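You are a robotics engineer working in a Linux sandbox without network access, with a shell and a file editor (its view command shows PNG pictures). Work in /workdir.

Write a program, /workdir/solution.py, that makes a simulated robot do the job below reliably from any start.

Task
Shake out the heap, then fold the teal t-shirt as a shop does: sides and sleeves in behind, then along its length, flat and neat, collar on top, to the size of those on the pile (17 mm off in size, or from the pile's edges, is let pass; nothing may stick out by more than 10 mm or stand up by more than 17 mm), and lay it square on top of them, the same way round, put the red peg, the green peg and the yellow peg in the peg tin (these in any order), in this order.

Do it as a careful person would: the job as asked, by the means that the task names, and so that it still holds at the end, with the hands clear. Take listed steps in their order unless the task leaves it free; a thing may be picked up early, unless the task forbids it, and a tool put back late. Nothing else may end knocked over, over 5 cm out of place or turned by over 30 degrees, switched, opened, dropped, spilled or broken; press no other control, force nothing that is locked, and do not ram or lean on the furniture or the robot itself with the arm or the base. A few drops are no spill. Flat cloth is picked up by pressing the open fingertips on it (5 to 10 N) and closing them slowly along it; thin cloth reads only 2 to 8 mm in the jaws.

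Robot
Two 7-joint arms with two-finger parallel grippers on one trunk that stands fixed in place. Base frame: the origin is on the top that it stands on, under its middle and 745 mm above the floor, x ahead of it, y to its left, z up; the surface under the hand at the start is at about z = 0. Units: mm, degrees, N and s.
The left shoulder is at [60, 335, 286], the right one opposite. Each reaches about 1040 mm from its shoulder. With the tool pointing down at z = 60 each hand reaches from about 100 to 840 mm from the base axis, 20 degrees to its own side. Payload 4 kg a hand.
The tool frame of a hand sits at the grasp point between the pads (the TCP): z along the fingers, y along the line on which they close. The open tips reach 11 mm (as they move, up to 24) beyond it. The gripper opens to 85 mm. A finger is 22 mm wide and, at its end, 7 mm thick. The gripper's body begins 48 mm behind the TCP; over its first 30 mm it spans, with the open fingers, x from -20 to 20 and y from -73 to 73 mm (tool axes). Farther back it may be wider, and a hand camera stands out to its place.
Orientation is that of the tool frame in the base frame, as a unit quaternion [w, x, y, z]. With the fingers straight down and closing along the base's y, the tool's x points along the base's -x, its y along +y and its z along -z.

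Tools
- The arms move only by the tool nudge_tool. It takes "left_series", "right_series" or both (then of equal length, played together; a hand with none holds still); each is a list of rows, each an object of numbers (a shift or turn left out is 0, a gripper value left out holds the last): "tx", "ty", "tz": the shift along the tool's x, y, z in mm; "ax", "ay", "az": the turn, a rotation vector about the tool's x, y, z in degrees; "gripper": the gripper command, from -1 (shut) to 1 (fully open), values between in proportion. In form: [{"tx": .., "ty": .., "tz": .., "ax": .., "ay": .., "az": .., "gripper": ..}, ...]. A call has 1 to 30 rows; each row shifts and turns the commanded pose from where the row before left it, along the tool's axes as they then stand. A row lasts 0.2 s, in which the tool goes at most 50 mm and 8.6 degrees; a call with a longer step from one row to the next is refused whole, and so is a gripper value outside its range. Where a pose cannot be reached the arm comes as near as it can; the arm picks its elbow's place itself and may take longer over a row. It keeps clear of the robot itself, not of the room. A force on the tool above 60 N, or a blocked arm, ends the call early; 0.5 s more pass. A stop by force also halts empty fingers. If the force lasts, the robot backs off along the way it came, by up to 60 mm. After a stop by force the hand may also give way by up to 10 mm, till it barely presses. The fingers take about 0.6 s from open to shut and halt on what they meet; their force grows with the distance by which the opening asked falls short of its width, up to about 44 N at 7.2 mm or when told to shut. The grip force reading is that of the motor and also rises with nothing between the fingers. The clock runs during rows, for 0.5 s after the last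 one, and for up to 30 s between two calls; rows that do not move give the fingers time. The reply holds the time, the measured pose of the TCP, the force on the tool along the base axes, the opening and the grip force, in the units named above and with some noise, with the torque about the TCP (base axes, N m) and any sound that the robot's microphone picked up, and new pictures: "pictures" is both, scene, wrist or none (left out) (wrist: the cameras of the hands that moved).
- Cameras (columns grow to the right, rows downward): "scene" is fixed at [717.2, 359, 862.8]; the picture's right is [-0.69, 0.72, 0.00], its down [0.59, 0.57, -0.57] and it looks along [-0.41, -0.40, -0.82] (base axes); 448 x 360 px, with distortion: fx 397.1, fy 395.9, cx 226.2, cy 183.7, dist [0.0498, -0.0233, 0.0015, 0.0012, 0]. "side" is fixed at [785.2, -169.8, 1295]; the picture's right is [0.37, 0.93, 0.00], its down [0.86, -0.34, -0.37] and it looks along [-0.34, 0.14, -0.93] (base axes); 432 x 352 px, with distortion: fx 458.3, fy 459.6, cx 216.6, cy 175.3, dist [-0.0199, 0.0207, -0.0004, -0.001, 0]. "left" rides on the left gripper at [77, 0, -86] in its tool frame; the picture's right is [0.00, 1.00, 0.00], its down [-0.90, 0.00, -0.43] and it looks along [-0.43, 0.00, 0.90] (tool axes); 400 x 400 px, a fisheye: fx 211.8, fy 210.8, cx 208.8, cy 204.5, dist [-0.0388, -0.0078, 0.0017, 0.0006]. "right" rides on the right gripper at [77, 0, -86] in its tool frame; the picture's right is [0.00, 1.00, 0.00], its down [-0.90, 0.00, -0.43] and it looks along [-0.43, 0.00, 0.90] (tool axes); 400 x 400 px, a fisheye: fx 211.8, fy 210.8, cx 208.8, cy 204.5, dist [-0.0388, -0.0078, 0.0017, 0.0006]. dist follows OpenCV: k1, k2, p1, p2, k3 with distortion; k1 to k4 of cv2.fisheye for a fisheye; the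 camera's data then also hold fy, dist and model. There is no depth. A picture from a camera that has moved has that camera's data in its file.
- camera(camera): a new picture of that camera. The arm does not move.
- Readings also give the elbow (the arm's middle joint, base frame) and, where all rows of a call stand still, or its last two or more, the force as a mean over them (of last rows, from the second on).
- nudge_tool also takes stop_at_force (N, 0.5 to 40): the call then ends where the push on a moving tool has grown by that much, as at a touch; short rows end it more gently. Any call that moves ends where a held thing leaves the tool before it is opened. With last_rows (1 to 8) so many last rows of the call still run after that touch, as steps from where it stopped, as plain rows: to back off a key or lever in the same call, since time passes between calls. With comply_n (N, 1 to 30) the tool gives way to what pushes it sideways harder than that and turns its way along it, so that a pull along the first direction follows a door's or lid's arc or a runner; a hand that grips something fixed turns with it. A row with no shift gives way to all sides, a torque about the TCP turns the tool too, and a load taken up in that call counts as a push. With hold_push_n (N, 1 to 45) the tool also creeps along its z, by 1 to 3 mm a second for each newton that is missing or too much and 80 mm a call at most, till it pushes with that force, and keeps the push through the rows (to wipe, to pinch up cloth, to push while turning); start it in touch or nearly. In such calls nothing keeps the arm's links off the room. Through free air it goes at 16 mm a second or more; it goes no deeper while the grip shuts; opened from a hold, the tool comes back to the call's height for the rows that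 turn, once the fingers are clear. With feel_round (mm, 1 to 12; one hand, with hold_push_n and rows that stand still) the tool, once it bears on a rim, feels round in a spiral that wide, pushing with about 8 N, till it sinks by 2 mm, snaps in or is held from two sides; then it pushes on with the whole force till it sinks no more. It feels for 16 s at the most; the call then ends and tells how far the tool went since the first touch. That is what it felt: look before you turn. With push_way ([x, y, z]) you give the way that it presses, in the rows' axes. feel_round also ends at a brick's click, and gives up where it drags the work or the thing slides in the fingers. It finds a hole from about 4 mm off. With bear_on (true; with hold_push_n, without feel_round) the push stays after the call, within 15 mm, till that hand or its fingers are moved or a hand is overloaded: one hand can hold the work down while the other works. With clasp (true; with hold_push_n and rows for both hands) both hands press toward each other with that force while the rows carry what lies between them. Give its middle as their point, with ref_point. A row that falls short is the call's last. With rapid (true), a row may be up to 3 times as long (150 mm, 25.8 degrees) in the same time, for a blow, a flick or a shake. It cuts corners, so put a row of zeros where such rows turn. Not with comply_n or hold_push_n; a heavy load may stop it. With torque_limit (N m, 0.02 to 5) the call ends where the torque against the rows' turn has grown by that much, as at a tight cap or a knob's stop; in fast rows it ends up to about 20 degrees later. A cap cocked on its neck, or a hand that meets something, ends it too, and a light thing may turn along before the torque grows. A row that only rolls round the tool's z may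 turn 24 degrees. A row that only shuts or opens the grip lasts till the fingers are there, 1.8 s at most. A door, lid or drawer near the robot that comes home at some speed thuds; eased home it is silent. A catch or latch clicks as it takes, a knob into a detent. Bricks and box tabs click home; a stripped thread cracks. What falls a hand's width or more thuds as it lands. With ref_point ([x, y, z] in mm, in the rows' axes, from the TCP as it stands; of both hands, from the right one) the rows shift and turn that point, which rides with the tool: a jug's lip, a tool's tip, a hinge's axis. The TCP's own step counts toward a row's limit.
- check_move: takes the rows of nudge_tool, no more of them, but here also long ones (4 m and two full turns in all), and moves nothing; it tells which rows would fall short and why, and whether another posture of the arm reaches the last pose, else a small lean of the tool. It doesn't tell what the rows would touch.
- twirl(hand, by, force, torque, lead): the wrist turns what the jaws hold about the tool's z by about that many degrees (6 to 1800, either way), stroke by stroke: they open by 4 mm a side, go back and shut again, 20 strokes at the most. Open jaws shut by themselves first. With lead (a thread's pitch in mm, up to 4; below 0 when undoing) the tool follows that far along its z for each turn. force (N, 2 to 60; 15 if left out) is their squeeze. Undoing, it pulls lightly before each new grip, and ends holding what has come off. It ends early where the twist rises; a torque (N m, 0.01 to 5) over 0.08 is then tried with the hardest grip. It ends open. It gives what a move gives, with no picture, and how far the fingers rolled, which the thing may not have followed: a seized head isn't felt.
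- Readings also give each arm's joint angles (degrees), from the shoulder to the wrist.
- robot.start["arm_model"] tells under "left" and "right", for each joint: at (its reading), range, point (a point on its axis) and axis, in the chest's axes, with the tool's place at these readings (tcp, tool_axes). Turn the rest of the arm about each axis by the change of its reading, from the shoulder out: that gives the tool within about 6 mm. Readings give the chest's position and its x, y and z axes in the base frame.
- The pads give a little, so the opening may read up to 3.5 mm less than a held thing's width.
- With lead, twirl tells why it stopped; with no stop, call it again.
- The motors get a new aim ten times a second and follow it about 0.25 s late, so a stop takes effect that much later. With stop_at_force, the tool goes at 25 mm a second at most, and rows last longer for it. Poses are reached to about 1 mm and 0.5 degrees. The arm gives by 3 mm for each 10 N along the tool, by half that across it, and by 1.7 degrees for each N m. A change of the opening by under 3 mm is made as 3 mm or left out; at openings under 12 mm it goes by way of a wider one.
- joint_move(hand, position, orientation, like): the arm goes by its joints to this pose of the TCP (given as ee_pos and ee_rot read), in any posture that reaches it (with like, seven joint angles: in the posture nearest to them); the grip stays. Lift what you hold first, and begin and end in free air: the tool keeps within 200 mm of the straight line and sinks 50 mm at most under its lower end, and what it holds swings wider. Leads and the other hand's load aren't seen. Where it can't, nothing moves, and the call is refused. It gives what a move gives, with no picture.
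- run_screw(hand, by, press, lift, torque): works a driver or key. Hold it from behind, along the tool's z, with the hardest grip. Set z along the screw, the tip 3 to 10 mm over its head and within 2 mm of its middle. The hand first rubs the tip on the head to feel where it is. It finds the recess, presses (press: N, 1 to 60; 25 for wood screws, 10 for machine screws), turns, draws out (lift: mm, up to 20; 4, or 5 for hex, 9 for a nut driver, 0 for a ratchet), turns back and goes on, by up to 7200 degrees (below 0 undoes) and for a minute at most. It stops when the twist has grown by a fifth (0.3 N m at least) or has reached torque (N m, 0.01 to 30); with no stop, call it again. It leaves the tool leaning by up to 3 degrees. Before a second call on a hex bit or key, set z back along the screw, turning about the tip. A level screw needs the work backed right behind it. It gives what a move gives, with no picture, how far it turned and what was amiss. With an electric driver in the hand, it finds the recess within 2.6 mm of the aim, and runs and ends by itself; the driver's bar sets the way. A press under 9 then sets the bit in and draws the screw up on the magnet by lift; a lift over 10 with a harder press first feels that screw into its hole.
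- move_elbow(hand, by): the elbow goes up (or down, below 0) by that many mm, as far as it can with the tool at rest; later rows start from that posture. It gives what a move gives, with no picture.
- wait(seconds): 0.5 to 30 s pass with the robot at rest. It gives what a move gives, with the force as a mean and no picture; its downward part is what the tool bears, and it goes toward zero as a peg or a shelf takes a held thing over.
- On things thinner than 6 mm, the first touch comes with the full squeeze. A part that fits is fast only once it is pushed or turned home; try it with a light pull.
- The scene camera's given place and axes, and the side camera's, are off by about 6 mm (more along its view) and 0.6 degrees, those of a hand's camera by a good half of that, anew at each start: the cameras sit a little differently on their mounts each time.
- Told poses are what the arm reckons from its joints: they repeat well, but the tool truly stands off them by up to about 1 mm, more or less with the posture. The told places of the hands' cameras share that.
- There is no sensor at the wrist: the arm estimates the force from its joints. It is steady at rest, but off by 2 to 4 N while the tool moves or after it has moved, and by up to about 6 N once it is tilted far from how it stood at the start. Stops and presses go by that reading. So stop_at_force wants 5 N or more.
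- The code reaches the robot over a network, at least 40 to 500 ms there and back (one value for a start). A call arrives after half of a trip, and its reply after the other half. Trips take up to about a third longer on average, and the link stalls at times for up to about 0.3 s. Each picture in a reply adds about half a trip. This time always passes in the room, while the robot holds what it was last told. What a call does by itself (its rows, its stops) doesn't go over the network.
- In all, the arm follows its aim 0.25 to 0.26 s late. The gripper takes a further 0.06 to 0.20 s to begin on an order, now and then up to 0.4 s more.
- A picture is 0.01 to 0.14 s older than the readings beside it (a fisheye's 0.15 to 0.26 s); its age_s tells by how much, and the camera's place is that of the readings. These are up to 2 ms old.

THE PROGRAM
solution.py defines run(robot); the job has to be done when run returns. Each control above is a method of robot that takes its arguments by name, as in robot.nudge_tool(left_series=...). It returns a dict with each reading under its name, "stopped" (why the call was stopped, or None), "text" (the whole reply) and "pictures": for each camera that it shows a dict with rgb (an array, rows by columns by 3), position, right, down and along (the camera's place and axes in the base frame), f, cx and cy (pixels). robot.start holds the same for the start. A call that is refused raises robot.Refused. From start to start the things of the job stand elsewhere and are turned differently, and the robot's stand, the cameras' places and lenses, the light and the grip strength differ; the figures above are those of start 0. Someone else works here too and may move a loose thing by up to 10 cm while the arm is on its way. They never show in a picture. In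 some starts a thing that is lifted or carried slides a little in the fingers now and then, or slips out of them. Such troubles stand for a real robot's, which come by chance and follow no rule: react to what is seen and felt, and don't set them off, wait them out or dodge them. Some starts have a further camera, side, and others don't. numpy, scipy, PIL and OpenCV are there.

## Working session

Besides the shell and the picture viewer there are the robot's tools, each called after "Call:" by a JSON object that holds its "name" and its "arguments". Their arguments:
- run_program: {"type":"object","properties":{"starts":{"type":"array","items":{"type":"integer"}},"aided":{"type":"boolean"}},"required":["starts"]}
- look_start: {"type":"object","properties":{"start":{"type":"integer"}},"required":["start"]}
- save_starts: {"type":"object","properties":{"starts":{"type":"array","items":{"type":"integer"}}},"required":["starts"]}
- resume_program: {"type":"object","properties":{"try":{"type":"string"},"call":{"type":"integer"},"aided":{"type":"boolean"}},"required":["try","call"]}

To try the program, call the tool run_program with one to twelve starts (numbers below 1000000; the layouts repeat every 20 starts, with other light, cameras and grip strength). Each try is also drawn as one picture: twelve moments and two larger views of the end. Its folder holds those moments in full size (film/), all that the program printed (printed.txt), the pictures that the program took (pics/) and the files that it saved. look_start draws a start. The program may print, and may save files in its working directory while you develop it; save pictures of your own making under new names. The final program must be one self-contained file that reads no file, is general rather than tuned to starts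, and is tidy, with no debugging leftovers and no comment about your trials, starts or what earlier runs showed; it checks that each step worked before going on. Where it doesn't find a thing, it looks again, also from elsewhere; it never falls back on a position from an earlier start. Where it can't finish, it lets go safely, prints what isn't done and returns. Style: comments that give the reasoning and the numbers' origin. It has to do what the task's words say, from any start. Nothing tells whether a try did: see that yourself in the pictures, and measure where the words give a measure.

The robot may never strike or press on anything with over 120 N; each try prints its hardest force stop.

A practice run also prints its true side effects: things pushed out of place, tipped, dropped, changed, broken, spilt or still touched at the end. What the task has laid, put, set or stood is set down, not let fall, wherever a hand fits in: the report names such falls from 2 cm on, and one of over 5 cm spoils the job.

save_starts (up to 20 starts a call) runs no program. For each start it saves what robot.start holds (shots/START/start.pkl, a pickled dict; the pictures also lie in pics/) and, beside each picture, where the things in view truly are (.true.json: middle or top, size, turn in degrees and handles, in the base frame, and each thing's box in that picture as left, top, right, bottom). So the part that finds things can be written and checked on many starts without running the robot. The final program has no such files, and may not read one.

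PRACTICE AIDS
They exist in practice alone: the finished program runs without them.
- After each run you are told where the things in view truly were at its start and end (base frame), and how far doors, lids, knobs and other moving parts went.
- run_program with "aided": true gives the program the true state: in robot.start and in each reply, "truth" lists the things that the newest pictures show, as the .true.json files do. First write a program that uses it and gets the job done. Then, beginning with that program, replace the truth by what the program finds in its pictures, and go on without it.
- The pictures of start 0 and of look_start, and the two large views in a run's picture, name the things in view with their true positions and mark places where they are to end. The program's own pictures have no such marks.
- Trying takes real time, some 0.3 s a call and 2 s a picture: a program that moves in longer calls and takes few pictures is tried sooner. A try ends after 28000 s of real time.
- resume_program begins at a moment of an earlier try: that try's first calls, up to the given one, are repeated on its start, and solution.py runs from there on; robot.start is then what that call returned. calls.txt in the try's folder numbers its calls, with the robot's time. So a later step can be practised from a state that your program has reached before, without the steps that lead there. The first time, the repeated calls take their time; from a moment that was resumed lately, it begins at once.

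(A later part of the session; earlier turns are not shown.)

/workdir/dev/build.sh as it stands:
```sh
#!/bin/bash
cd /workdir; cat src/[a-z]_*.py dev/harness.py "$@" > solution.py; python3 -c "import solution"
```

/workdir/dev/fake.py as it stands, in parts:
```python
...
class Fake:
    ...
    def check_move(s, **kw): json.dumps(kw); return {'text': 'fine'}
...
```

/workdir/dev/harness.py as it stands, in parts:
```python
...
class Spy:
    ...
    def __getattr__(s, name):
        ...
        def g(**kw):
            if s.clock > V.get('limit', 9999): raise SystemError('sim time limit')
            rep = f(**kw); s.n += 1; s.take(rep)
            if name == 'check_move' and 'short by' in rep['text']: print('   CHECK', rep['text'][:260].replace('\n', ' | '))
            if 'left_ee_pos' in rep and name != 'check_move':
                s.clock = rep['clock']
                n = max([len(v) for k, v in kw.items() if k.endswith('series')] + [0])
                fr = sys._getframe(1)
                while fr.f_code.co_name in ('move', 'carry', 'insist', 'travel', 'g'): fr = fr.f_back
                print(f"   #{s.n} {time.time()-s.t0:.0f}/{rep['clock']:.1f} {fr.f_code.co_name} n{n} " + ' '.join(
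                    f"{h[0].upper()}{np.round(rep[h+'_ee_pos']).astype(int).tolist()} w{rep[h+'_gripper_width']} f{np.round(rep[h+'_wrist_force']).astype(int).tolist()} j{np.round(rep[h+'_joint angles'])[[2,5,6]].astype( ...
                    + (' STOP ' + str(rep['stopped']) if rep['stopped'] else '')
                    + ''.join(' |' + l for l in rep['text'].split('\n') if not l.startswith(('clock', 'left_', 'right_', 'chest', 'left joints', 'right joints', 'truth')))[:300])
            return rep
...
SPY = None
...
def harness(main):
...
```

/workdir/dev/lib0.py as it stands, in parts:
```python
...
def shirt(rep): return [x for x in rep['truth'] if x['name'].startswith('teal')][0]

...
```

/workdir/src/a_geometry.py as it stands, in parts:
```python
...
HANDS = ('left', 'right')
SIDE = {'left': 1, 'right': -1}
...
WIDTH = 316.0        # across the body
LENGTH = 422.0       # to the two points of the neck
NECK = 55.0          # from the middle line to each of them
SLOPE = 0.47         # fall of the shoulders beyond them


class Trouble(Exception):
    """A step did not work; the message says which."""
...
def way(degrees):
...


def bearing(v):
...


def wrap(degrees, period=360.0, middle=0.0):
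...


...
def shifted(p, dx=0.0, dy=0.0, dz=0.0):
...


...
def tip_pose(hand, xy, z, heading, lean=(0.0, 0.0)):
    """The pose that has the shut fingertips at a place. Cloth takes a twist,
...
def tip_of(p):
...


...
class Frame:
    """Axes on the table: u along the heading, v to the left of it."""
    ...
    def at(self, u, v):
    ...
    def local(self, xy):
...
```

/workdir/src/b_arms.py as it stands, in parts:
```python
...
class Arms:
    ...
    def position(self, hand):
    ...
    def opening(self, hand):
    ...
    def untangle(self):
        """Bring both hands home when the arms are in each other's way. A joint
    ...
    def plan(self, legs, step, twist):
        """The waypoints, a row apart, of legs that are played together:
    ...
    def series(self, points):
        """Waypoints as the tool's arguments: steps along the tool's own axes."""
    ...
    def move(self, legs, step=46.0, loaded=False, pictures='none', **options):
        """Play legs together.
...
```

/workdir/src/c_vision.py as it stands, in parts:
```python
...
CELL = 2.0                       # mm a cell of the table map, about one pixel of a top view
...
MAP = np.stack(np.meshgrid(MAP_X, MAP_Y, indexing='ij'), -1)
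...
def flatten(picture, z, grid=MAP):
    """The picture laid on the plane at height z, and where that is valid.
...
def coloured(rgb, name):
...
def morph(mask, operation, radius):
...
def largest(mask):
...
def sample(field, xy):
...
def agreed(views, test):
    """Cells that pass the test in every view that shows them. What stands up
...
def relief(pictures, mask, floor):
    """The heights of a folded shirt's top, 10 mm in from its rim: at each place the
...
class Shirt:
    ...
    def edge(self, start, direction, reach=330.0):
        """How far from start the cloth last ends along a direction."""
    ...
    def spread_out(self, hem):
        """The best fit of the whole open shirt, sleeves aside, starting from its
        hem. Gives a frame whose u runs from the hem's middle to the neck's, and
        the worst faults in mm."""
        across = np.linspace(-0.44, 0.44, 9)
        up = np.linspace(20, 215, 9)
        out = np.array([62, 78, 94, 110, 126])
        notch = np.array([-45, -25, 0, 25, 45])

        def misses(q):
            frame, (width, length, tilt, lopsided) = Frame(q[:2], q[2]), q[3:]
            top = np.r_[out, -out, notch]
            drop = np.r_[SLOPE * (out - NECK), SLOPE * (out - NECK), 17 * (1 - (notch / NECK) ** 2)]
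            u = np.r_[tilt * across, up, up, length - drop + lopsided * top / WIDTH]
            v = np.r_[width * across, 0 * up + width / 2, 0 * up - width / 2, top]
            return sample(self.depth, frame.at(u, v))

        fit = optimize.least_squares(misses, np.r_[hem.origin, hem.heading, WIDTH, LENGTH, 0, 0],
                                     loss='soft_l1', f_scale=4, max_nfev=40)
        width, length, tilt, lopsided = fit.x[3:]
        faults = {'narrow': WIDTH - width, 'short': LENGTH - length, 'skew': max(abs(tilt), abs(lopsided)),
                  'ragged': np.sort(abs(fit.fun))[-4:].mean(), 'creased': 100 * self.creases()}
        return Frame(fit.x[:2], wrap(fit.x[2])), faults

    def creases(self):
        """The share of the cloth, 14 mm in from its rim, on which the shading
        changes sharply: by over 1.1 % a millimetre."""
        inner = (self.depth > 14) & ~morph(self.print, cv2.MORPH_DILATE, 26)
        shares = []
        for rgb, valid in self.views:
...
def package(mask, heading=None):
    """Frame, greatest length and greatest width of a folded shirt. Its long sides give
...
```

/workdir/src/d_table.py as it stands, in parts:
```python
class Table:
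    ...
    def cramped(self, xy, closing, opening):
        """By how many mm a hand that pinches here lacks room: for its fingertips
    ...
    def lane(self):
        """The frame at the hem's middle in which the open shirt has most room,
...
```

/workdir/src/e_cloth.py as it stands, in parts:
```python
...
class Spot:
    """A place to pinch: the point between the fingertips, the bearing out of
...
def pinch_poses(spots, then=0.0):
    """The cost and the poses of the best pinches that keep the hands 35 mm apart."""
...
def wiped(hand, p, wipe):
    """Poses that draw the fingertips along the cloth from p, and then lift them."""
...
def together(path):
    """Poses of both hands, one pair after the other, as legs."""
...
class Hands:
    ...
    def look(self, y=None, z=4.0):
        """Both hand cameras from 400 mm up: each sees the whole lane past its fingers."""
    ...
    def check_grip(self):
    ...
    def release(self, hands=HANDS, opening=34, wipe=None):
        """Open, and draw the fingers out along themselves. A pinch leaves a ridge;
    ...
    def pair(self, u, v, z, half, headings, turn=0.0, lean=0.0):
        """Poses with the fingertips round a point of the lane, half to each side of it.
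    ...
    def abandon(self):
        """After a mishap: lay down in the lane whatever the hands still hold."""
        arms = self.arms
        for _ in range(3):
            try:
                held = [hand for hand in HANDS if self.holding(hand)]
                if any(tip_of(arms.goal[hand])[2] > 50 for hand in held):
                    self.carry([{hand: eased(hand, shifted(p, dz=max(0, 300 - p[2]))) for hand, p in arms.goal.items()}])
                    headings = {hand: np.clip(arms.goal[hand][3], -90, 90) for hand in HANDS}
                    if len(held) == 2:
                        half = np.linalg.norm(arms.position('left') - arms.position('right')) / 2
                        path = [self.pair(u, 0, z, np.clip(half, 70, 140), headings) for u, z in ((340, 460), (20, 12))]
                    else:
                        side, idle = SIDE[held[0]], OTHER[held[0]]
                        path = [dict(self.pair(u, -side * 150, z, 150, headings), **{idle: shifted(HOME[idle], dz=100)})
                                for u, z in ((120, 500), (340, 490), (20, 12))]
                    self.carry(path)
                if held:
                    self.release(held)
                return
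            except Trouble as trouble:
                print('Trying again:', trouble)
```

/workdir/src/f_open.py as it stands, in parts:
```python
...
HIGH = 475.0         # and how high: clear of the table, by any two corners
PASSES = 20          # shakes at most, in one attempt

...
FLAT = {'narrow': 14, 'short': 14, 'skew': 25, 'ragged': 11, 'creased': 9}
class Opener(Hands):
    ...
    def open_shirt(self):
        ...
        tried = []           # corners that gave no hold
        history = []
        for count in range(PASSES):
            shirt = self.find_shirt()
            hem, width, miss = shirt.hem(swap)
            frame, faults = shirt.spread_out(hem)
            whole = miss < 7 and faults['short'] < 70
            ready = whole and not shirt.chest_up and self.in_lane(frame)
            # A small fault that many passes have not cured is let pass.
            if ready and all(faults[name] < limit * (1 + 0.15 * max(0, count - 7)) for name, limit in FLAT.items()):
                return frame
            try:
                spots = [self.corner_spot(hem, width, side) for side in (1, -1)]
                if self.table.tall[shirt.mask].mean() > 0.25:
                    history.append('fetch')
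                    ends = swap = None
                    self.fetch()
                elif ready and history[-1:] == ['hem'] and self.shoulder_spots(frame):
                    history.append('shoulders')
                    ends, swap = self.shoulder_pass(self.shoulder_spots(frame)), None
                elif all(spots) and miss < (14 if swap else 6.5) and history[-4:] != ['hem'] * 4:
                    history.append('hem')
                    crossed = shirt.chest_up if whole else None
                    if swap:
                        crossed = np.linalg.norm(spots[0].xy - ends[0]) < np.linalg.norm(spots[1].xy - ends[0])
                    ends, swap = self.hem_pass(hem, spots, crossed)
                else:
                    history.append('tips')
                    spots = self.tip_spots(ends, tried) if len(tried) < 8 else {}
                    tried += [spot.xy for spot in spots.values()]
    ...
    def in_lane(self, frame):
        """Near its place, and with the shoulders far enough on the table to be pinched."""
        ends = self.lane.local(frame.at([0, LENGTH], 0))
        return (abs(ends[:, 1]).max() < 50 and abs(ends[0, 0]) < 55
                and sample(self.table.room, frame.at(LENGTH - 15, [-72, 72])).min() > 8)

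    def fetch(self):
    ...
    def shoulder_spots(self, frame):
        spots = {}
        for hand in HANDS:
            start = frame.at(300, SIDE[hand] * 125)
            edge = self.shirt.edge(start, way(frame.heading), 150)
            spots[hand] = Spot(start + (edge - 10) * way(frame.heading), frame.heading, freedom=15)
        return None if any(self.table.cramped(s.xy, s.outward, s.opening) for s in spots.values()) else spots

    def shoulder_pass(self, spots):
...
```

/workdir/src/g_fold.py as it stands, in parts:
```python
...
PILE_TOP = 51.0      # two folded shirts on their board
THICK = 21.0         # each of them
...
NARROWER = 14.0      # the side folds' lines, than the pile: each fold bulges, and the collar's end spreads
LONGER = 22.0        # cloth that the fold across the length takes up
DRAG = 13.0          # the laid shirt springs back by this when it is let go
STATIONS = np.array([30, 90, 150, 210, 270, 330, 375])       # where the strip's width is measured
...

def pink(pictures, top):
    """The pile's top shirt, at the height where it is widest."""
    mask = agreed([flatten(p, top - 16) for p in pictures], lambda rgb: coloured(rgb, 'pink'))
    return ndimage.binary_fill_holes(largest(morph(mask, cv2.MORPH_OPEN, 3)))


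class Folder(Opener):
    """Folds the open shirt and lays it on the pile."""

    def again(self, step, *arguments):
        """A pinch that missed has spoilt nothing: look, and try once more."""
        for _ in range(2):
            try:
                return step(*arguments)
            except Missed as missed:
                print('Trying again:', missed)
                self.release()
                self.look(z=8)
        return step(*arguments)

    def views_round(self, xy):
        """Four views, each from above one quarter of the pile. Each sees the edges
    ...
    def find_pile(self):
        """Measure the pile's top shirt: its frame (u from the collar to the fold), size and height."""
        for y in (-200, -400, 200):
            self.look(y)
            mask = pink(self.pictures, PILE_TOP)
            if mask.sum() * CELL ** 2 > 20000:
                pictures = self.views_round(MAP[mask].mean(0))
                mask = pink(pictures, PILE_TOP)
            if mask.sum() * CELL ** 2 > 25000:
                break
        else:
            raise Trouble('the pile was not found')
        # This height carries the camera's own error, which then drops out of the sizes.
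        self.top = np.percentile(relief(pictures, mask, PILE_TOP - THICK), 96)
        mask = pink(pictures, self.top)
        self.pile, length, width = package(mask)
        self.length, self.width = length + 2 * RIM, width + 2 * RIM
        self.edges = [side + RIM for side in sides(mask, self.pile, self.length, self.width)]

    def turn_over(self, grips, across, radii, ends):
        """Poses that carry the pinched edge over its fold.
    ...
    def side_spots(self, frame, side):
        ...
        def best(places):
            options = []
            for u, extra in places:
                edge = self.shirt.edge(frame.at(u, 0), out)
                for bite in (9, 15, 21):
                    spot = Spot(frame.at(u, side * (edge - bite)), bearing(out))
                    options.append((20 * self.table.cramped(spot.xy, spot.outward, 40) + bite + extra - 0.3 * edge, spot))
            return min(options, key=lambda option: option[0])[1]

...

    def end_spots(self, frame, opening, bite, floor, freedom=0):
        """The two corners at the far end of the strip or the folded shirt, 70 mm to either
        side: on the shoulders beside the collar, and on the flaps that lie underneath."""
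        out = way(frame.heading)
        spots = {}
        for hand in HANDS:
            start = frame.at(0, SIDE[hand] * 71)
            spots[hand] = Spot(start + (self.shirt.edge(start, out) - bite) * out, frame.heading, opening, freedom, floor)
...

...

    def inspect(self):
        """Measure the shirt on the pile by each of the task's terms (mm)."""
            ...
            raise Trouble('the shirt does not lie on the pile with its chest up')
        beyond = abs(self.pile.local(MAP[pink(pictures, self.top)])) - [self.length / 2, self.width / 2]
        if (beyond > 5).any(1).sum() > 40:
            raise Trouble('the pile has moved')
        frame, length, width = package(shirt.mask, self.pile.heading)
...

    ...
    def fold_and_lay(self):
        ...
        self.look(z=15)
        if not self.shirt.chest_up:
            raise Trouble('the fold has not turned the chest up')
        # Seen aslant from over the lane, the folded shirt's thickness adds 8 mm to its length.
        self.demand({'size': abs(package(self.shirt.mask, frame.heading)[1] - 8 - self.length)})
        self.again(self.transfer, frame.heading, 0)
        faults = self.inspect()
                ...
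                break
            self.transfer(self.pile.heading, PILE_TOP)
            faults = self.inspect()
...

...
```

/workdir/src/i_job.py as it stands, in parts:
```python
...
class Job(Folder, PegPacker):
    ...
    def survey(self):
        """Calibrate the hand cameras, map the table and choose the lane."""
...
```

```bash
cd /workdir && cp -r src old/src_run010 && python3 - <<'E'
import re
def sub(path, a, b):
    s = open(path).read(); assert s.count(a) == 1, (path, a, s.count(a)); open(path, 'w').write(s.replace(a, b))
# --- geometry constants
sub('src/a_geometry.py', "SLOPE = 0.47         # fall of the shoulders beyond them\n",
    "SLOPE = 0.47         # fall of the shoulders beyond them\nSLEEVE = 240.0       # from the middle line to a sleeve's tip\n")
# --- vision
sub('src/c_vision.py', """                  'ragged': np.sort(abs(fit.fun))[-4:].mean(), 'creased': 100 * self.creases()}
        return Frame(fit.x[:2], wrap(fit.x[2])), faults
""", """                  'ragged': np.sort(abs(fit.fun))[-4:].mean(), 'creased': 100 * self.creases()}
        return Frame(fit.x[:2], wrap(fit.x[2])), faults

    def tucked(self, frame):
        \"\"\"By how much the shorter sleeve fails to reach out, being doubled over.\"\"\"
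        v = frame.local(self.rim)[:, 1]
        return SLEEVE - min(v.max(), -v.min())
""")
# --- cloth
sub('src/e_cloth.py', """                        half = np.linalg.norm(arms.position('left') - arms.position('right')) / 2
                        path = [self.pair(u, 0, z, np.clip(half, 70, 140), headings) for u, z in ((340, 460), (20, 12))]
""", """                        # Nearer together than they are, for taut cloth would snap back when let go.
                        half = np.linalg.norm(arms.position('left') - arms.position('right')) / 2 - 30
                        path = [self.pair(u, 0, z, np.clip(half, 70, 140), headings, lean=6)
                                for u, z in ((340, 460), (20, 12))]
""")
sub('src/e_cloth.py', """                if held:
                    self.release(held)
""", """                # Jaws that read empty may still have a thread of cloth.
                shut = [hand for hand in HANDS if arms.opening(hand) < 27]
                if shut:
                    self.release(shut)
""")
# --- opening
sub('src/f_open.py', """            # A small fault that many passes have not cured is let pass.
            if ready and all(faults[name] < limit * (1 + 0.15 * max(0, count - 7)) for name, limit in FLAT.items()):
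                return frame
""", """            # A small fault that many passes have not cured is let pass.
            flat = ready and all(faults[name] < limit * (1 + 0.15 * max(0, count - 7)) for name, limit in FLAT.items())
            shoulders = ready and self.shoulder_spots(frame)
            # A doubled sleeve adds two layers to the fold; most come free when the shirt hangs by its shoulders.
            if flat and (shirt.tucked(frame) < 15 or history.count('shoulders') > 1 or not shoulders):
                return frame
""")
sub('src/f_open.py', """                elif ready and history[-1:] == ['hem'] and self.shoulder_spots(frame):
                    history.append('shoulders')
                    ends, swap = self.shoulder_pass(self.shoulder_spots(frame)), None
                elif all(spots) and miss < (14 if swap else 6.5) and history[-4:] != ['hem'] * 4:
""", """                elif shoulders and (flat or history[-1:] == ['hem']):
                    history.append('shoulders')
                    ends, swap = self.shoulder_pass(shoulders), None
                elif all(spots) and width > 265 and miss < (14 if swap else 6.5) and history[-4:] != ['hem'] * 4:
""")
sub('src/f_open.py', """        \"\"\"Near its place, and with the shoulders far enough on the table to be pinched.\"\"\"
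        ends = self.lane.local(frame.at([0, LENGTH], 0))
        return (abs(ends[:, 1]).max() < 50 and abs(ends[0, 0]) < 55
                and sample(self.table.room, frame.at(LENGTH - 15, [-72, 72])).min() > 8)
""", """        \"\"\"Near its place, the shoulders on the table, and room for a hand at each side.\"\"\"
        ends = self.lane.local(frame.at([0, LENGTH], 0))
        return (abs(ends[:, 1]).max() < 50 and abs(ends[0, 0]) < 60
                and sample(self.table.room, frame.at(LENGTH - 25, [-72, 72])).min() > 4
                and all(self.table.cramped(frame.at(50, side * (WIDTH / 2 - 27)), frame.heading + 90, 40) < 2
                        for side in (1, -1)))
""")
sub('src/f_open.py', "start = frame.at(300, SIDE[hand] * 125)", "start = frame.at(300, SIDE[hand] * HOLD)")
sub('src/f_open.py', "PASSES = 20  ", "HOLD = 125.0         # how far out the shoulders are held\nPASSES = 20  ")
# --- folding
sub('src/g_fold.py', "for bite in (9, 15, 21):", "for bite in (9, 15, 21, 27):")
s = open('src/g_fold.py').read()
a = s.index("def pink(pictures, top):"); b = s.index("class Folder(Opener):")
s = s[:a] + '''def pink(pictures, top):
    """What is pink at the height where the pile's top shirt is widest."""
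    mask = agreed([flatten(p, top - 16) for p in pictures], lambda rgb: coloured(rgb, 'pink'))
    return ndimage.binary_fill_holes(morph(mask, cv2.MORPH_OPEN, 3))


def pile_in(mask):
    """The part of a mask that has the shape of a folded shirt, or None.
    Under some lights the carpet looks pink too."""
    labels, count = ndimage.label(mask)
    for label in range(1, count + 1):
        cells = MAP[labels == label]
        short, long = sorted(cv2.minAreaRect(cells.astype(np.float32))[1])
        if short > 140 and long < 300 and len(cells) * CELL ** 2 > 0.75 * short * long:
            return labels == label
    return None


''' + s[b:]
a = s.index("        for y in (-200, -400, 200):"); b = s.index("        self.pile, length, width = package(mask)")
s = s[:a] + '''        for y in (-200, -400, 200):
            self.look(y)
            mask = pile_in(pink(self.pictures, PILE_TOP))
            if mask is not None:
                pictures = self.views_round(MAP[mask].mean(0))
                mask = pile_in(pink(pictures, PILE_TOP))
            if mask is not None:
                break
        else:
            raise Trouble('the pile was not found')
        # This height carries the camera's own error, which then drops out of the sizes.
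        self.top = np.percentile(relief(pictures, mask, PILE_TOP - THICK), 96)
        mask = largest(pink(pictures, self.top) & morph(mask, cv2.MORPH_DILATE, 10))
''' + s[b:]
a = s.index("    def end_spots("); b = s.index("    def inspect(self):")
s = s[:a] + '''    def end_spots(self, frame, end, opening, bite, floor, freedom=0):
        """The two corners at the far (1) or near (-1) end of the strip or the
        folded shirt, 71 mm to either side, where the flaps lie."""
        out = end * way(frame.heading)
        spots = {}
        for hand in HANDS:
            start = frame.at(0, SIDE[hand] * 71)
            spots[hand] = Spot(start + (self.shirt.edge(start, out) - bite) * out, bearing(out), opening, freedom, floor)
        return spots

    def fold_length(self, heading):
        """Bring the hem over the sleeves, which keeps them in. The chest is still underneath."""
        frame, length, _ = package(self.shirt.mask, heading)
        out = way(frame.heading)
        spots = self.end_spots(frame, -1, 40, 9, 1.0)
        grips = self.pinch(spots)
        line = length / 2 - self.length - LONGER
        radii, ends = {}, {}
        for hand, spot in spots.items():
            radii[hand] = line - frame.local(spot.xy)[0] - spot.opening / 2
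            ends[hand] = line + radii[hand] - frame.local(tip_of(grips[hand]))[0]
        self.carry(self.turn_over(grips, out, radii, ends), step=30)
        self.check_grip()
        self.release(opening=30, wipe=45 * out)

    def transfer(self, heading, end, floor):
        """Take the folded shirt by its fold, peel it up, and lay it on the pile collar first.
        The face that hangs towards the robot comes to lie on top: so it is turned
        over if the fold is its near end (-1), and not if that is its far end (1)."""
        frame, length, _ = package(self.shirt.mask, heading)
        # The outer finger stands 12 mm beyond the fold, so that all layers come.
        grips = self.pinch(self.end_spots(frame, end, 56, 16, floor + 3, 30), self.pile.heading - frame.heading)
        half = np.linalg.norm(tip_of(grips['left']) - tip_of(grips['right'])) / 2
        held, aside = np.mean([frame.local(tip_of(p)) for p in grips.values()], axis=0) * [end, 1]
        hang = length - 36

        def over(place, u, z):
            # The wrists stay out beyond x = 330, else the left arm would meet the right shoulder.
            lean = np.degrees(np.arcsin(np.clip(330 - place.at(u, 0)[0], 0, 200) / 334))
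            return {hand: tip_pose(hand, place.at(u, aside + SIDE[hand] * half), z,
                                   grips[hand][3] + place.heading - frame.heading,
                                   -SIDE[hand] * 6 * way(place.heading + 90) - lean * way(place.heading))
                    for hand in HANDS}

        # The collar comes down 20 mm beyond its place and is dragged there, which keeps the layers taut.
        first, last = -self.length / 2 - 20, held + DRAG[end]
        clear = hang + PILE_TOP + 50
        peeled = end * (held - 0.7 * hang)
        self.carry([over(frame, end * (held - 25), floor + 50), over(frame, peeled, floor + hang + 10),
                    over(frame, peeled, clear), over(self.pile, first, clear)], step=35)
        self.check_grip()
        self.carry([over(self.pile, first, clear - 35), over(self.pile, first + 70, clear - 80),
                    over(self.pile, last - 30, PILE_TOP + 40), over(self.pile, last, PILE_TOP + 14)], step=25)
        self.check_grip()
        self.release(opening=40, wipe=40 * way(self.pile.heading))

''' + s[b:]
open('src/g_fold.py', 'w').write(s)
sub('src/g_fold.py', "LONGER = 22.0 ", "LONGER = 10.0 ")
sub('src/g_fold.py', "DRAG = 13.0          # the laid shirt springs back by this when it is let go", "DRAG = {1: 7.0, -1: 14.0}    # the laid shirt springs back by this when it is let go; more if it was turned over")
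sub('src/g_fold.py', """        beyond = abs(self.pile.local(MAP[pink(pictures, self.top)])) - [self.length / 2, self.width / 2]
        if (beyond > 5).any(1).sum() > 40:
""", """        beyond = (abs(self.pile.local(MAP[pink(pictures, self.top)])) - [self.length / 2, self.width / 2]).max(1)
        if ((beyond > 5) & (beyond < 100)).sum() > 40:
""")
sub('src/g_fold.py', """        if not self.shirt.chest_up:
            raise Trouble('the fold has not turned the chest up')
""", "")
sub('src/g_fold.py', "self.again(self.transfer, frame.heading, 0)", "self.again(self.transfer, frame.heading, -1, 0)")
sub('src/g_fold.py', "self.transfer(self.pile.heading, PILE_TOP)", "self.transfer(self.pile.heading, 1, PILE_TOP)")
E
cat > dev/e9.py <<'E'

def main(robot):
    J = Job(robot); J.survey(); J.find_pile(); J.look()
    A = J.arms; L = J.lane
    def chk(name, legs):
        r = SPY.r.check_move(**A.series(A.plan(legs, 400, 60))); print('DRY', name, r['text'][:250].replace('\n', ' | ') if 'short by' in r['text'] else 'ok')
    for u in (-40, -10, 20):
        out = way(L.heading)
        spots = {h: Spot(L.at(u + 9, SIDE[h] * 71), L.heading + 180) for h in HANDS}
        c, g = pinch_poses(spots)
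        legs = together([{h: shifted(q, dz=130) for h, q in g.items()}, g] + J.turn_over(g, out, dict.fromkeys(HANDS, 150), dict.fromkeys(HANDS, 300)))
        chk(f'hem{u} x{L.at(u,0)[0]:.0f} cost{c:.0f} heads {[round(q[3]) for q in g.values()]}', {h: l + list(wiped(h, l[-1], 45 * out)) for h, l in legs.items()})
    # the transfer in the air
    class Fake: pass
    for end, F, floor in ((-1, Frame(L.at(320, 0), L.heading), 110), (1, J.pile, PILE_TOP + 30)):
        J.shirt = Fake(); loc = F.local(MAP); J.shirt.mask = (abs(loc) < [115, 92]).all(-1); J.shirt.edge = lambda s, o: 115.0
        def pinch(spots, then=0.0):
            poses = pinch_poses(spots, then)[1]; print('heads', [p[3:].round() for p in poses.values()])
            A.move({h: [(shifted(p, dz=130), 40), shifted(p, *(-end * 26 * way(F.heading)))] for h, p in poses.items()})
            return dict(A.goal)
        J.pinch = pinch; J.check_grip = lambda: None
        carry = J.carry
        J.carry = lambda path, **k: Job.carry(J, [{h: shifted(p, dz=max(0, 85 - tip_of(p)[2])) for h, p in q.items()} for q in path], **k)
        try: J.transfer(F.heading, end, floor); print('DRY transfer', end, 'ok')
        except Trouble as t: print('DRY transfer', end, t); A.untangle()
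        J.views_round(J.pile.origin)
run = harness(main)
E
dev/build.sh dev/e9.py
```

```text
(no output)
```

Call:
{"name": "run_program", "arguments": {"starts": [40,41,44,45,47,48,49,50,51,52,56,58], "aided": true}}

```text
start 40: the program ran to its end; ended at 133 s after 35 calls; force stops 0; side effects: none; picture: runs/011_start40/film.png
truly, at the start (base frame, mm): teal t-shirt middle [410.0, 243.0, 35.0], its own corners (two of the hem, then the upper outer ends) [[417.0, 287.0, 1.0], [437.0, 237.0, 2.0], [420.0, 127.0, 1.0], [352.0, 282.0, 1.0]], the middle of its top edge [409.0, 213.0, 56.0], 18% lying open; red peg middle [557.0, -136.0, 16.0], turned 173.0 degrees; peg tin top [576.0, -224.0, 13.0], turned -176.0 degrees; green peg middle [584.0, -85.0, 16.0], turned 5.0 degrees; yellow peg middle [585.0, -21.0, 16.0], turned 154.0 degrees; folded pink t-shirt middle [295.0, -103.0, 40.0], turned 72.0 degrees; folded yellow t-shirt middle [289.0, -94.0, 19.0], turned 70.0 degrees; peg tin middle [576.0, -224.0, 27.0], turned -176.0 degrees; peg board middle [570.0, -139.0, 5.0], turned 94.0 degrees; linen board middle [290.0, -98.0, 5.0], turned 71.0 degrees
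truly, at the end (base frame, mm): teal t-shirt middle [410.0, 243.0, 35.0], its own corners (two of the hem, then the upper outer ends) [[417.0, 287.0, 1.0], [437.0, 237.0, 2.0], [420.0, 127.0, 1.0], [352.0, 282.0, 1.0]], the middle of its top edge [409.0, 213.0, 56.0], 18% lying open; red peg middle [557.0, -136.0, 16.0], turned 173.0 degrees; peg tin top [576.0, -224.0, 13.0], turned -176.0 degrees; green peg middle [584.0, -85.0, 16.0], turned 5.0 degrees; yellow peg middle [585.0, -21.0, 16.0], turned 154.0 degrees; folded pink t-shirt middle [295.0, -103.0, 40.0], turned 72.0 degrees; folded yellow t-shirt middle [289.0, -94.0, 19.0], turned 70.0 degrees; linen board middle [290.0, -98.0, 5.0], turned 71.0 degrees; peg tin middle [576.0, -224.0, 27.0], turned -176.0 degrees; peg board middle [570.0, -139.0, 5.0], turned 94.0 degrees; washing tray middle [236.0, 571.0, 30.0], turned 165.0 degrees
real 214

start 41: the program ran to its end; ended at 126 s after 36 calls; force stops 0; side effects: none; picture: runs/011_start41/film.png
truly, at the start (base frame, mm): teal t-shirt middle [463.0, -11.0, 32.0], its own corners (two of the hem, then the upper outer ends) [[384.0, -16.0, 1.0], [456.0, -7.0, 1.0], [512.0, -109.0, 1.0], [408.0, 66.0, 1.0]], the middle of its top edge [547.0, -33.0, 5.0], 21% lying open; red peg middle [609.0, -391.0, 16.0], turned -169.0 degrees; peg tin top [615.0, -482.0, 13.0], turned -173.0 degrees; green peg middle [599.0, -338.0, 16.0], turned -176.0 degrees; yellow peg middle [622.0, -252.0, 16.0], turned -85.0 degrees; peg tin middle [615.0, -482.0, 27.0], turned -173.0 degrees; peg board middle [606.0, -398.0, 5.0], turned 97.0 degrees; folded pink t-shirt middle [351.0, -299.0, 40.0], turned 83.0 degrees; folded yellow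 t-shirt middle [342.0, -283.0, 19.0], turned 80.0 degrees; linen board middle [345.0, -295.0, 5.0], turned 82.0 degrees
truly, at the end (base frame, mm): teal t-shirt middle [463.0, -11.0, 32.0], its own corners (two of the hem, then the upper outer ends) [[384.0, -16.0, 1.0], [456.0, -7.0, 1.0], [512.0, -109.0, 1.0], [408.0, 66.0, 1.0]], the middle of its top edge [547.0, -33.0, 5.0], 21% lying open; red peg middle [609.0, -391.0, 16.0], turned -169.0 degrees; peg tin top [615.0, -482.0, 13.0], turned -173.0 degrees; green peg middle [599.0, -338.0, 16.0], turned -176.0 degrees; yellow peg middle [622.0, -252.0, 16.0], turned -85.0 degrees; folded pink t-shirt middle [351.0, -299.0, 40.0], turned 83.0 degrees; folded yellow t-shirt middle [342.0, -283.0, 19.0], turned 80.0 degrees; linen board middle [345.0, -295.0, 5.0], turned 82.0 degrees; washing tray middle [299.0, 328.0, 30.0], turned -168.0 degrees; peg board middle [606.0, -398.0, 5.0], turned 97.0 degrees; peg tin middle [615.0, -482.0, 27.0], turned -173.0 degrees
real 178

start 44: the program ran to its end; ended at 127 s after 35 calls; force stops 0; side effects: none; picture: runs/011_start44/film.png
truly, at the start (base frame, mm): teal t-shirt middle [457.0, 21.0, 32.0], its own corners (two of the hem, then the upper outer ends) [[536.0, 25.0, 1.0], [464.0, 16.0, 1.0], [408.0, 119.0, 1.0], [512.0, -56.0, 1.0]], the middle of its top edge [373.0, 43.0, 5.0], 21% lying open; red peg middle [562.0, -381.0, 16.0], turned -15.0 degrees; peg tin top [578.0, -473.0, 13.0], turned 178.0 degrees; green peg middle [583.0, -329.0, 16.0], turned 175.0 degrees; yellow peg middle [581.0, -274.0, 16.0], turned -2.0 degrees; peg tin middle [578.0, -473.0, 27.0], turned 178.0 degrees; peg board middle [581.0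, -389.0, 5.0], turned 88.0 degrees; folded pink t-shirt middle [331.0, -308.0, 40.0], turned 73.0 degrees; folded yellow t-shirt middle [324.0, -298.0, 19.0], turned 71.0 degrees; linen board middle [325.0, -303.0, 5.0], turned 72.0 degrees
truly, at the end (base frame, mm): teal t-shirt middle [457.0, 21.0, 32.0], its own corners (two of the hem, then the upper outer ends) [[536.0, 25.0, 1.0], [464.0, 16.0, 1.0], [408.0, 119.0, 1.0], [512.0, -56.0, 1.0]], the middle of its top edge [373.0, 43.0, 5.0], 21% lying open; red peg middle [562.0, -381.0, 16.0], turned -15.0 degrees; peg tin top [578.0, -473.0, 13.0], turned 178.0 degrees; green peg middle [583.0, -329.0, 16.0], turned 175.0 degrees; yellow peg middle [581.0, -274.0, 16.0], turned -2.0 degrees; folded pink t-shirt middle [331.0, -308.0, 40.0], turned 73.0 degrees; folded yellow t-shirt middle [324.0, -298.0, 19.0], turned 71.0 degrees; linen board middle [325.0, -303.0, 5.0], turned 72.0 degrees; washing tray middle [289.0, 384.0, 30.0], turned -172.0 degrees; peg board middle [581.0, -389.0, 5.0], turned 88.0 degrees; peg tin middle [578.0, -473.0, 27.0], turned 178.0 degrees
real 214

start 45: the program ran to its end; ended at 117 s after 35 calls; force stops 0; side effects: none; picture: runs/011_start45/film.png
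truly, at the start (base frame, mm): teal t-shirt middle [460.0, -33.0, 35.0], its own corners (two of the hem, then the upper outer ends) [[453.0, -77.0, 1.0], [433.0, -27.0, 2.0], [450.0, 83.0, 1.0], [518.0, -73.0, 1.0]], the middle of its top edge [461.0, -3.0, 56.0], 18% lying open; red peg middle [624.0, -390.0, 16.0], turned 179.0 degrees; peg tin top [613.0, -480.0, 13.0], turned 175.0 degrees; green peg middle [625.0, -336.0, 16.0], turned 172.0 degrees; yellow peg middle [625.0, -281.0, 16.0], turned -5.0 degrees; folded pink t-shirt middle [358.0, -420.0, 40.0], turned 107.0 degrees; peg tin middle [613.0, -480.0, 27.0], turned 175.0 degrees; folded yellow t-shirt middle [345.0, -421.0, 19.0], turned 104.0 degrees; linen board middle [351.0, -419.0, 5.0], turned 106.0 degrees; peg board middle [620.0, -395.0, 5.0], turned 85.0 degrees
truly, at the end (base frame, mm): teal t-shirt middle [460.0, -33.0, 35.0], its own corners (two of the hem, then the upper outer ends) [[453.0, -77.0, 1.0], [433.0, -27.0, 2.0], [451.0, 83.0, 1.0], [518.0, -73.0, 1.0]], the middle of its top edge [461.0, -3.0, 56.0], 18% lying open; red peg middle [624.0, -390.0, 16.0], turned 179.0 degrees; peg tin top [613.0, -480.0, 13.0], turned 175.0 degrees; green peg middle [625.0, -336.0, 16.0], turned 172.0 degrees; yellow peg middle [625.0, -281.0, 16.0], turned -5.0 degrees; folded pink t-shirt middle [358.0, -420.0, 40.0], turned 107.0 degrees; folded yellow t-shirt middle [345.0, -421.0, 19.0], turned 104.0 degrees; linen board middle [351.0, -419.0, 5.0], turned 106.0 degrees; peg tin middle [613.0, -480.0, 27.0], turned 175.0 degrees; washing tray middle [290.0, 340.0, 30.0], turned -175.0 degrees; peg board middle [620.0, -395.0, 5.0], turned 85.0 degrees
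real 217

start 47: the program ran to its end; ended at 119 s after 35 calls; force stops 0; side effects: none; picture: runs/011_start47/film.png
truly, at the start (base frame, mm): teal t-shirt middle [460.0, 193.0, 35.0], its own corners (two of the hem, then the upper outer ends) [[467.0, 237.0, 1.0], [487.0, 187.0, 2.0], [470.0, 77.0, 1.0], [402.0, 232.0, 1.0]], the middle of its top edge [459.0, 163.0, 56.0], 18% lying open; red peg middle [663.0, -147.0, 7.0], turned -93.0 degrees; peg tin top [588.0, -266.0, 13.0], turned -175.0 degrees; green peg middle [576.0, -122.0, 16.0], turned -178.0 degrees; yellow peg middle [593.0, -4.0, 7.0], turned 7.0 degrees; folded pink t-shirt middle [342.0, -104.0, 40.0], turned 94.0 degrees; folded yellow t-shirt middle [329.0, -99.0, 19.0], turned 91.0 degrees; linen board middle [335.0, -101.0, 5.0], turned 93.0 degrees; peg board middle [581.0, -182.0, 5.0], turned 95.0 degrees; peg tin middle [588.0, -266.0, 27.0], turned -175.0 degrees
truly, at the end (base frame, mm): teal t-shirt middle [460.0, 193.0, 35.0], its own corners (two of the hem, then the upper outer ends) [[467.0, 237.0, 1.0], [487.0, 187.0, 2.0], [470.0, 77.0, 1.0], [402.0, 232.0, 1.0]], the middle of its top edge [459.0, 163.0, 56.0], 18% lying open; red peg middle [663.0, -147.0, 7.0], turned -93.0 degrees; peg tin top [588.0, -266.0, 13.0], turned -175.0 degrees; green peg middle [576.0, -122.0, 16.0], turned -178.0 degrees; yellow peg middle [593.0, -4.0, 7.0], turned 7.0 degrees; folded pink t-shirt middle [342.0, -104.0, 40.0], turned 94.0 degrees; folded yellow t-shirt middle [329.0, -99.0, 19.0], turned 91.0 degrees; linen board middle [335.0, -101.0, 5.0], turned 93.0 degrees; peg board middle [581.0, -182.0, 5.0], turned 95.0 degrees; peg tin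 middle [588.0, -266.0, 27.0], turned -175.0 degrees; washing tray middle [271.0, 548.0, 30.0], turned -179.0 degrees
real 180

start 48: the program ran to its end; ended at 125 s after 35 calls; force stops 0; side effects: none; picture: runs/011_start48/film.png
truly, at the start (base frame, mm): teal t-shirt middle [413.0, -61.0, 32.0], its own corners (two of the hem, then the upper outer ends) [[334.0, -65.0, 1.0], [406.0, -56.0, 1.0], [462.0, -159.0, 1.0], [358.0, 16.0, 1.0]], the middle of its top edge [497.0, -83.0, 5.0], 21% lying open; red peg middle [552.0, -447.0, 16.0], turned -176.0 degrees; peg tin top [547.0, -538.0, 13.0], turned 180.0 degrees; green peg middle [548.0, -393.0, 16.0], turned 177.0 degrees; yellow peg middle [525.0, -317.0, 16.0], turned -53.0 degrees; peg tin middle [547.0, -538.0, 27.0], turned 180.0 degrees; peg board middle [547.0, -453.0, 5.0], turned 90.0 degrees; folded pink t-shirt middle [328.0, -352.0, 40.0], turned 89.0 degrees; folded yellow t-shirt middle [318.0, -342.0, 19.0], turned 86.0 degrees; linen board middle [321.0, -349.0, 5.0], turned 87.0 degrees
truly, at the end (base frame, mm): teal t-shirt middle [413.0, -61.0, 32.0], its own corners (two of the hem, then the upper outer ends) [[334.0, -65.0, 1.0], [406.0, -56.0, 1.0], [462.0, -159.0, 1.0], [358.0, 16.0, 1.0]], the middle of its top edge [497.0, -83.0, 5.0], 21% lying open; red peg middle [552.0, -447.0, 16.0], turned -176.0 degrees; peg tin top [547.0, -538.0, 13.0], turned 180.0 degrees; green peg middle [548.0, -393.0, 16.0], turned 177.0 degrees; yellow peg middle [525.0, -317.0, 16.0], turned -53.0 degrees; folded pink t-shirt middle [328.0, -352.0, 40.0], turned 89.0 degrees; folded yellow t-shirt middle [318.0, -342.0, 19.0], turned 86.0 degrees; linen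 board middle [321.0, -349.0, 5.0], turned 87.0 degrees; peg board middle [547.0, -453.0, 5.0], turned 90.0 degrees; peg tin middle [547.0, -538.0, 27.0], turned 180.0 degrees; washing tray middle [284.0, 256.0, 30.0], turned 175.0 degrees
real 205

start 49: the program ran to its end; ended at 71 s after 15 calls; force stops 0; side effects: none; picture: runs/011_start49/film.png
truly, at the start (base frame, mm): teal t-shirt middle [410.0, -83.0, 35.0], its own corners (two of the hem, then the upper outer ends) [[403.0, -127.0, 1.0], [383.0, -77.0, 2.0], [400.0, 33.0, 1.0], [468.0, -123.0, 1.0]], the middle of its top edge [411.0, -53.0, 56.0], 18% lying open; red peg middle [569.0, -461.0, 16.0], turned -172.0 degrees; peg tin top [572.0, -552.0, 13.0], turned -176.0 degrees; green peg middle [561.0, -408.0, 16.0], turned -179.0 degrees; yellow peg middle [568.0, -290.0, 7.0], turned -23.0 degrees; peg tin middle [572.0, -552.0, 27.0], turned -176.0 degrees; folded pink t-shirt middle [297.0, -429.0, 40.0], turned 88.0 degrees; peg board middle [566.0, -468.0, 5.0], turned 94.0 degrees; folded yellow t-shirt middle [287.0, -418.0, 19.0], turned 85.0 degrees; linen board middle [290.0, -426.0, 5.0], turned 86.0 degrees
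truly, at the end (base frame, mm): teal t-shirt middle [410.0, -83.0, 35.0], its own corners (two of the hem, then the upper outer ends) [[403.0, -127.0, 1.0], [383.0, -77.0, 2.0], [400.0, 33.0, 1.0], [468.0, -123.0, 1.0]], the middle of its top edge [411.0, -53.0, 56.0], 18% lying open; red peg middle [569.0, -461.0, 16.0], turned -172.0 degrees; peg tin top [572.0, -552.0, 13.0], turned -176.0 degrees; green peg middle [561.0, -408.0, 16.0], turned -179.0 degrees; yellow peg middle [568.0, -290.0, 7.0], turned -23.0 degrees; washing tray middle [284.0, 319.0, 30.0], turned 179.0 degrees
real 123 ), pictures=pictures)
    ~~~~~~~~~^^^^^^^^^^^^^^^^^^^^^^^^^^^
  File "solution.py", line 312, in move
    raise Trouble('a move %s' % (stopped or 'fell short'))
<run_path>.Trouble: a move fell short

start 50: the program ran to its end; ended at 128 s after 35 calls; force stops 0; side effects: none; picture: runs/011_start50/film.png
truly, at the start (base frame, mm): teal t-shirt middle [463.0, -61.0, 32.0], its own corners (two of the hem, then the upper outer ends) [[384.0, -66.0, 1.0], [456.0, -57.0, 1.0], [512.0, -159.0, 1.0], [408.0, 16.0, 1.0]], the middle of its top edge [547.0, -83.0, 5.0], 21% lying open; red peg middle [608.0, -442.0, 16.0], turned -172.0 degrees; peg tin top [611.0, -519.0, 13.0], turned 7.0 degrees; green peg middle [705.0, -354.0, 7.0], turned -86.0 degrees; yellow peg middle [618.0, -307.0, 16.0], turned 100.0 degrees; folded pink t-shirt middle [349.0, -452.0, 40.0], turned 112.0 degrees; folded yellow t-shirt middle [336.0, -449.0, 19.0], turned 109.0 degrees; linen board middle [342.0, -451.0, 5.0], turned 111.0 degrees; peg board middle [605.0, -449.0, 5.0], turned 94.0 degrees; peg tin middle [611.0, -519.0, 27.0], turned 7.0 degrees
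truly, at the end (base frame, mm): teal t-shirt middle [463.0, -61.0, 32.0], its own corners (two of the hem, then the upper outer ends) [[384.0, -66.0, 1.0], [456.0, -57.0, 1.0], [512.0, -159.0, 1.0], [408.0, 16.0, 1.0]], the middle of its top edge [547.0, -83.0, 5.0], 21% lying open; red peg middle [608.0, -442.0, 16.0], turned -172.0 degrees; peg tin top [611.0, -519.0, 13.0], turned 7.0 degrees; green peg middle [705.0, -354.0, 7.0], turned -86.0 degrees; yellow peg middle [618.0, -307.0, 16.0], turned 100.0 degrees; folded pink t-shirt middle [349.0, -452.0, 40.0], turned 112.0 degrees; folded yellow t-shirt middle [336.0, -449.0, 19.0], turned 109.0 degrees; linen board middle [342.0, -451.0, 5.0], turned 111.0 degrees; peg tin middle [611.0, -519.0, 27.0], turned 7.0 degrees; peg board middle [605.0, -449.0, 5.0], turned 94.0 degrees; washing tray middle [322.0, 271.0, 30.0], turned 172.0 degrees
real 180

start 51: the program ran to its end; ended at 126 s after 35 calls; force stops 0; side effects: none; picture: runs/011_start51/film.png
truly, at the start (base frame, mm): teal t-shirt middle [463.0, -11.0, 32.0], its own corners (two of the hem, then the upper outer ends) [[384.0, -16.0, 1.0], [456.0, -7.0, 1.0], [512.0, -109.0, 1.0], [408.0, 66.0, 1.0]], the middle of its top edge [547.0, -33.0, 5.0], 21% lying open; red peg middle [613.0, -385.0, 16.0], turned -174.0 degrees; peg tin top [613.0, -476.0, 13.0], turned -178.0 degrees; green peg middle [660.0, -336.0, 16.0], turned -14.0 degrees; yellow peg middle [631.0, -235.0, 7.0], turned -178.0 degrees; folded pink t-shirt middle [334.0, -352.0, 40.0], turned 119.0 degrees; folded yellow t-shirt middle [322.0, -347.0, 19.0], turned 116.0 degrees; linen board middle [326.0, -352.0, 5.0], turned 117.0 degrees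; peg board middle [609.0, -391.0, 5.0], turned 92.0 degrees; peg tin middle [613.0, -476.0, 27.0], turned -178.0 degrees; washing tray middle [286.0, 327.0, 30.0], turned -170.0 degrees
truly, at the end (base frame, mm): teal t-shirt middle [463.0, -11.0, 32.0], its own corners (two of the hem, then the upper outer ends) [[384.0, -16.0, 1.0], [456.0, -7.0, 1.0], [512.0, -109.0, 1.0], [408.0, 66.0, 1.0]], the middle of its top edge [547.0, -33.0, 5.0], 21% lying open; red peg middle [613.0, -385.0, 16.0], turned -174.0 degrees; peg tin top [613.0, -476.0, 13.0], turned -178.0 degrees; green peg middle [660.0, -336.0, 16.0], turned -14.0 degrees; yellow peg middle [631.0, -235.0, 7.0], turned -178.0 degrees; folded pink t-shirt middle [334.0, -352.0, 40.0], turned 119.0 degrees; folded yellow t-shirt middle [322.0, -347.0, 19.0], turned 116.0 degrees; linen board middle [326.0, -352.0, 5.0], turned 117.0 degrees; washing tray middle [286.0, 327.0, 30.0], turned -170.0 degrees; peg tin middle [613.0, -476.0, 27.0], turned -178.0 degrees; peg board middle [609.0, -391.0, 5.0], turned 92.0 degrees
real 179

start 52: the program ran to its end; ended at 124 s after 35 calls; force stops 0; side effects: none; picture: runs/011_start52/film.png
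truly, at the start (base frame, mm): teal t-shirt middle [460.0, -57.0, 35.0], its own corners (two of the hem, then the upper outer ends) [[467.0, -13.0, 1.0], [487.0, -63.0, 2.0], [469.0, -173.0, 1.0], [402.0, -17.0, 1.0]], the middle of its top edge [459.0, -87.0, 56.0], 18% lying open; red peg middle [611.0, -421.0, 16.0], turned -172.0 degrees; peg tin top [614.0, -512.0, 13.0], turned -176.0 degrees; green peg middle [622.0, -371.0, 16.0], turned -158.0 degrees; yellow peg middle [596.0, -313.0, 16.0], turned 4.0 degrees; folded pink t-shirt middle [335.0, -477.0, 40.0], turned 119.0 degrees; folded yellow t-shirt middle [323.0, -472.0, 19.0], turned 117.0 degrees; linen board middle [328.0, -477.0, 5.0], turned 118.0 degrees; peg tin middle [614.0, -512.0, 27.0], turned -176.0 degrees; peg board middle [608.0, -427.0, 5.0], turned 94.0 degrees
truly, at the end (base frame, mm): teal t-shirt middle [460.0, -57.0, 35.0], its own corners (two of the hem, then the upper outer ends) [[467.0, -13.0, 1.0], [487.0, -63.0, 2.0], [469.0, -173.0, 1.0], [402.0, -17.0, 1.0]], the middle of its top edge [459.0, -87.0, 56.0], 18% lying open; red peg middle [611.0, -421.0, 16.0], turned -172.0 degrees; peg tin top [614.0, -512.0, 13.0], turned -176.0 degrees; green peg middle [622.0, -371.0, 16.0], turned -158.0 degrees; yellow peg middle [596.0, -313.0, 16.0], turned 4.0 degrees; folded pink t-shirt middle [335.0, -477.0, 40.0], turned 119.0 degrees; folded yellow t-shirt middle [323.0, -472.0, 19.0], turned 117.0 degrees; linen board middle [328.0, -477.0, 5.0], turned 118.0 degrees; peg tin middle [614.0, -512.0, 27.0], turned -176.0 degrees; washing tray middle [319.0, 277.0, 30.0], turned -169.0 degrees; peg board middle [608.0, -427.0, 5.0], turned 94.0 degrees
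real 200

start 56: the program ran to its end; ended at 118 s after 35 calls; force stops 0; side effects: none; picture: runs/011_start56/film.png
truly, at the start (base frame, mm): teal t-shirt middle [457.0, 21.0, 32.0], its own corners (two of the hem, then the upper outer ends) [[536.0, 25.0, 1.0], [464.0, 16.0, 1.0], [408.0, 119.0, 1.0], [512.0, -56.0, 1.0]], the middle of its top edge [373.0, 43.0, 5.0], 21% lying open; red peg middle [621.0, -317.0, 16.0], turned -9.0 degrees; peg tin top [583.0, -413.0, 13.0], turned 176.0 degrees; green peg middle [527.0, -280.0, 16.0], turned 102.0 degrees; yellow peg middle [659.0, -208.0, 16.0], turned 78.0 degrees; peg tin middle [583.0, -413.0, 27.0], turned 176.0 degrees; folded pink t-shirt middle [333.0, -239.0, 40.0], turned 90.0 degrees; peg board middle [589.0, -328.0, 5.0], turned 86.0 degrees; folded yellow t-shirt middle [322.0, -230.0, 19.0], turned 87.0 degrees; linen board middle [326.0, -236.0, 5.0], turned 88.0 degrees
truly, at the end (base frame, mm): teal t-shirt middle [457.0, 21.0, 32.0], its own corners (two of the hem, then the upper outer ends) [[536.0, 25.0, 1.0], [464.0, 16.0, 1.0], [408.0, 119.0, 1.0], [512.0, -56.0, 1.0]], the middle of its top edge [373.0, 43.0, 5.0], 21% lying open; red peg middle [621.0, -317.0, 16.0], turned -9.0 degrees; peg tin top [583.0, -413.0, 13.0], turned 176.0 degrees; green peg middle [527.0, -280.0, 16.0], turned 102.0 degrees; yellow peg middle [659.0, -208.0, 16.0], turned 78.0 degrees; folded pink t-shirt middle [333.0, -239.0, 40.0], turned 90.0 degrees; folded yellow t-shirt middle [322.0, -230.0, 19.0], turned 87.0 degrees; linen board middle [326.0, -236.0, 5.0], turned 88.0 degrees; washing tray middle [340.0, 371.0, 30.0], turned 171.0 degrees; peg board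 middle [589.0, -328.0, 5.0], turned 86.0 degrees; peg tin middle [583.0, -413.0, 27.0], turned 176.0 degrees
real 172

start 58: the program ran to its end; ended at 125 s after 35 calls; force stops 0; side effects: none; picture: runs/011_start58/film.png
truly, at the start (base frame, mm): teal t-shirt middle [407.0, -79.0, 32.0], its own corners (two of the hem, then the upper outer ends) [[486.0, -75.0, 1.0], [414.0, -84.0, 1.0], [358.0, 19.0, 1.0], [462.0, -156.0, 1.0]], the middle of its top edge [323.0, -57.0, 5.0], 21% lying open; red peg middle [622.0, -398.0, 16.0], turned 3.0 degrees; peg tin top [507.0, -485.0, 13.0], turned 91.0 degrees; green peg middle [557.0, -360.0, 16.0], turned 177.0 degrees; yellow peg middle [604.0, -307.0, 16.0], turned 17.0 degrees; peg tin middle [507.0, -485.0, 27.0], turned 91.0 degrees; folded pink t-shirt middle [299.0, -416.0, 40.0], turned 98.0 degrees; folded yellow t-shirt middle [285.0, -415.0, 19.0], turned 96.0 degrees; peg board middle [557.0, -420.0, 5.0], turned 90.0 degrees; linen board middle [292.0, -414.0, 5.0], turned 97.0 degrees
truly, at the end (base frame, mm): teal t-shirt middle [407.0, -79.0, 32.0], its own corners (two of the hem, then the upper outer ends) [[486.0, -75.0, 1.0], [414.0, -84.0, 1.0], [358.0, 19.0, 1.0], [462.0, -156.0, 1.0]], the middle of its top edge [323.0, -57.0, 5.0], 21% lying open; red peg middle [622.0, -398.0, 16.0], turned 3.0 degrees; peg tin top [507.0, -485.0, 13.0], turned 91.0 degrees; green peg middle [557.0, -360.0, 16.0], turned 177.0 degrees; yellow peg middle [604.0, -307.0, 16.0], turned 17.0 degrees; folded pink t-shirt middle [299.0, -416.0, 40.0], turned 98.0 degrees; folded yellow t-shirt middle [285.0, -415.0, 19.0], turned 96.0 degrees; linen board middle [292.0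, -414.0, 5.0], turned 97.0 degrees; peg tin middle [507.0, -485.0, 27.0], turned 91.0 degrees; peg board middle [557.0, -420.0, 5.0], turned 90.0 degrees; washing tray middle [290.0, 288.0, 30.0], turned -174.0 degrees
real 179
```

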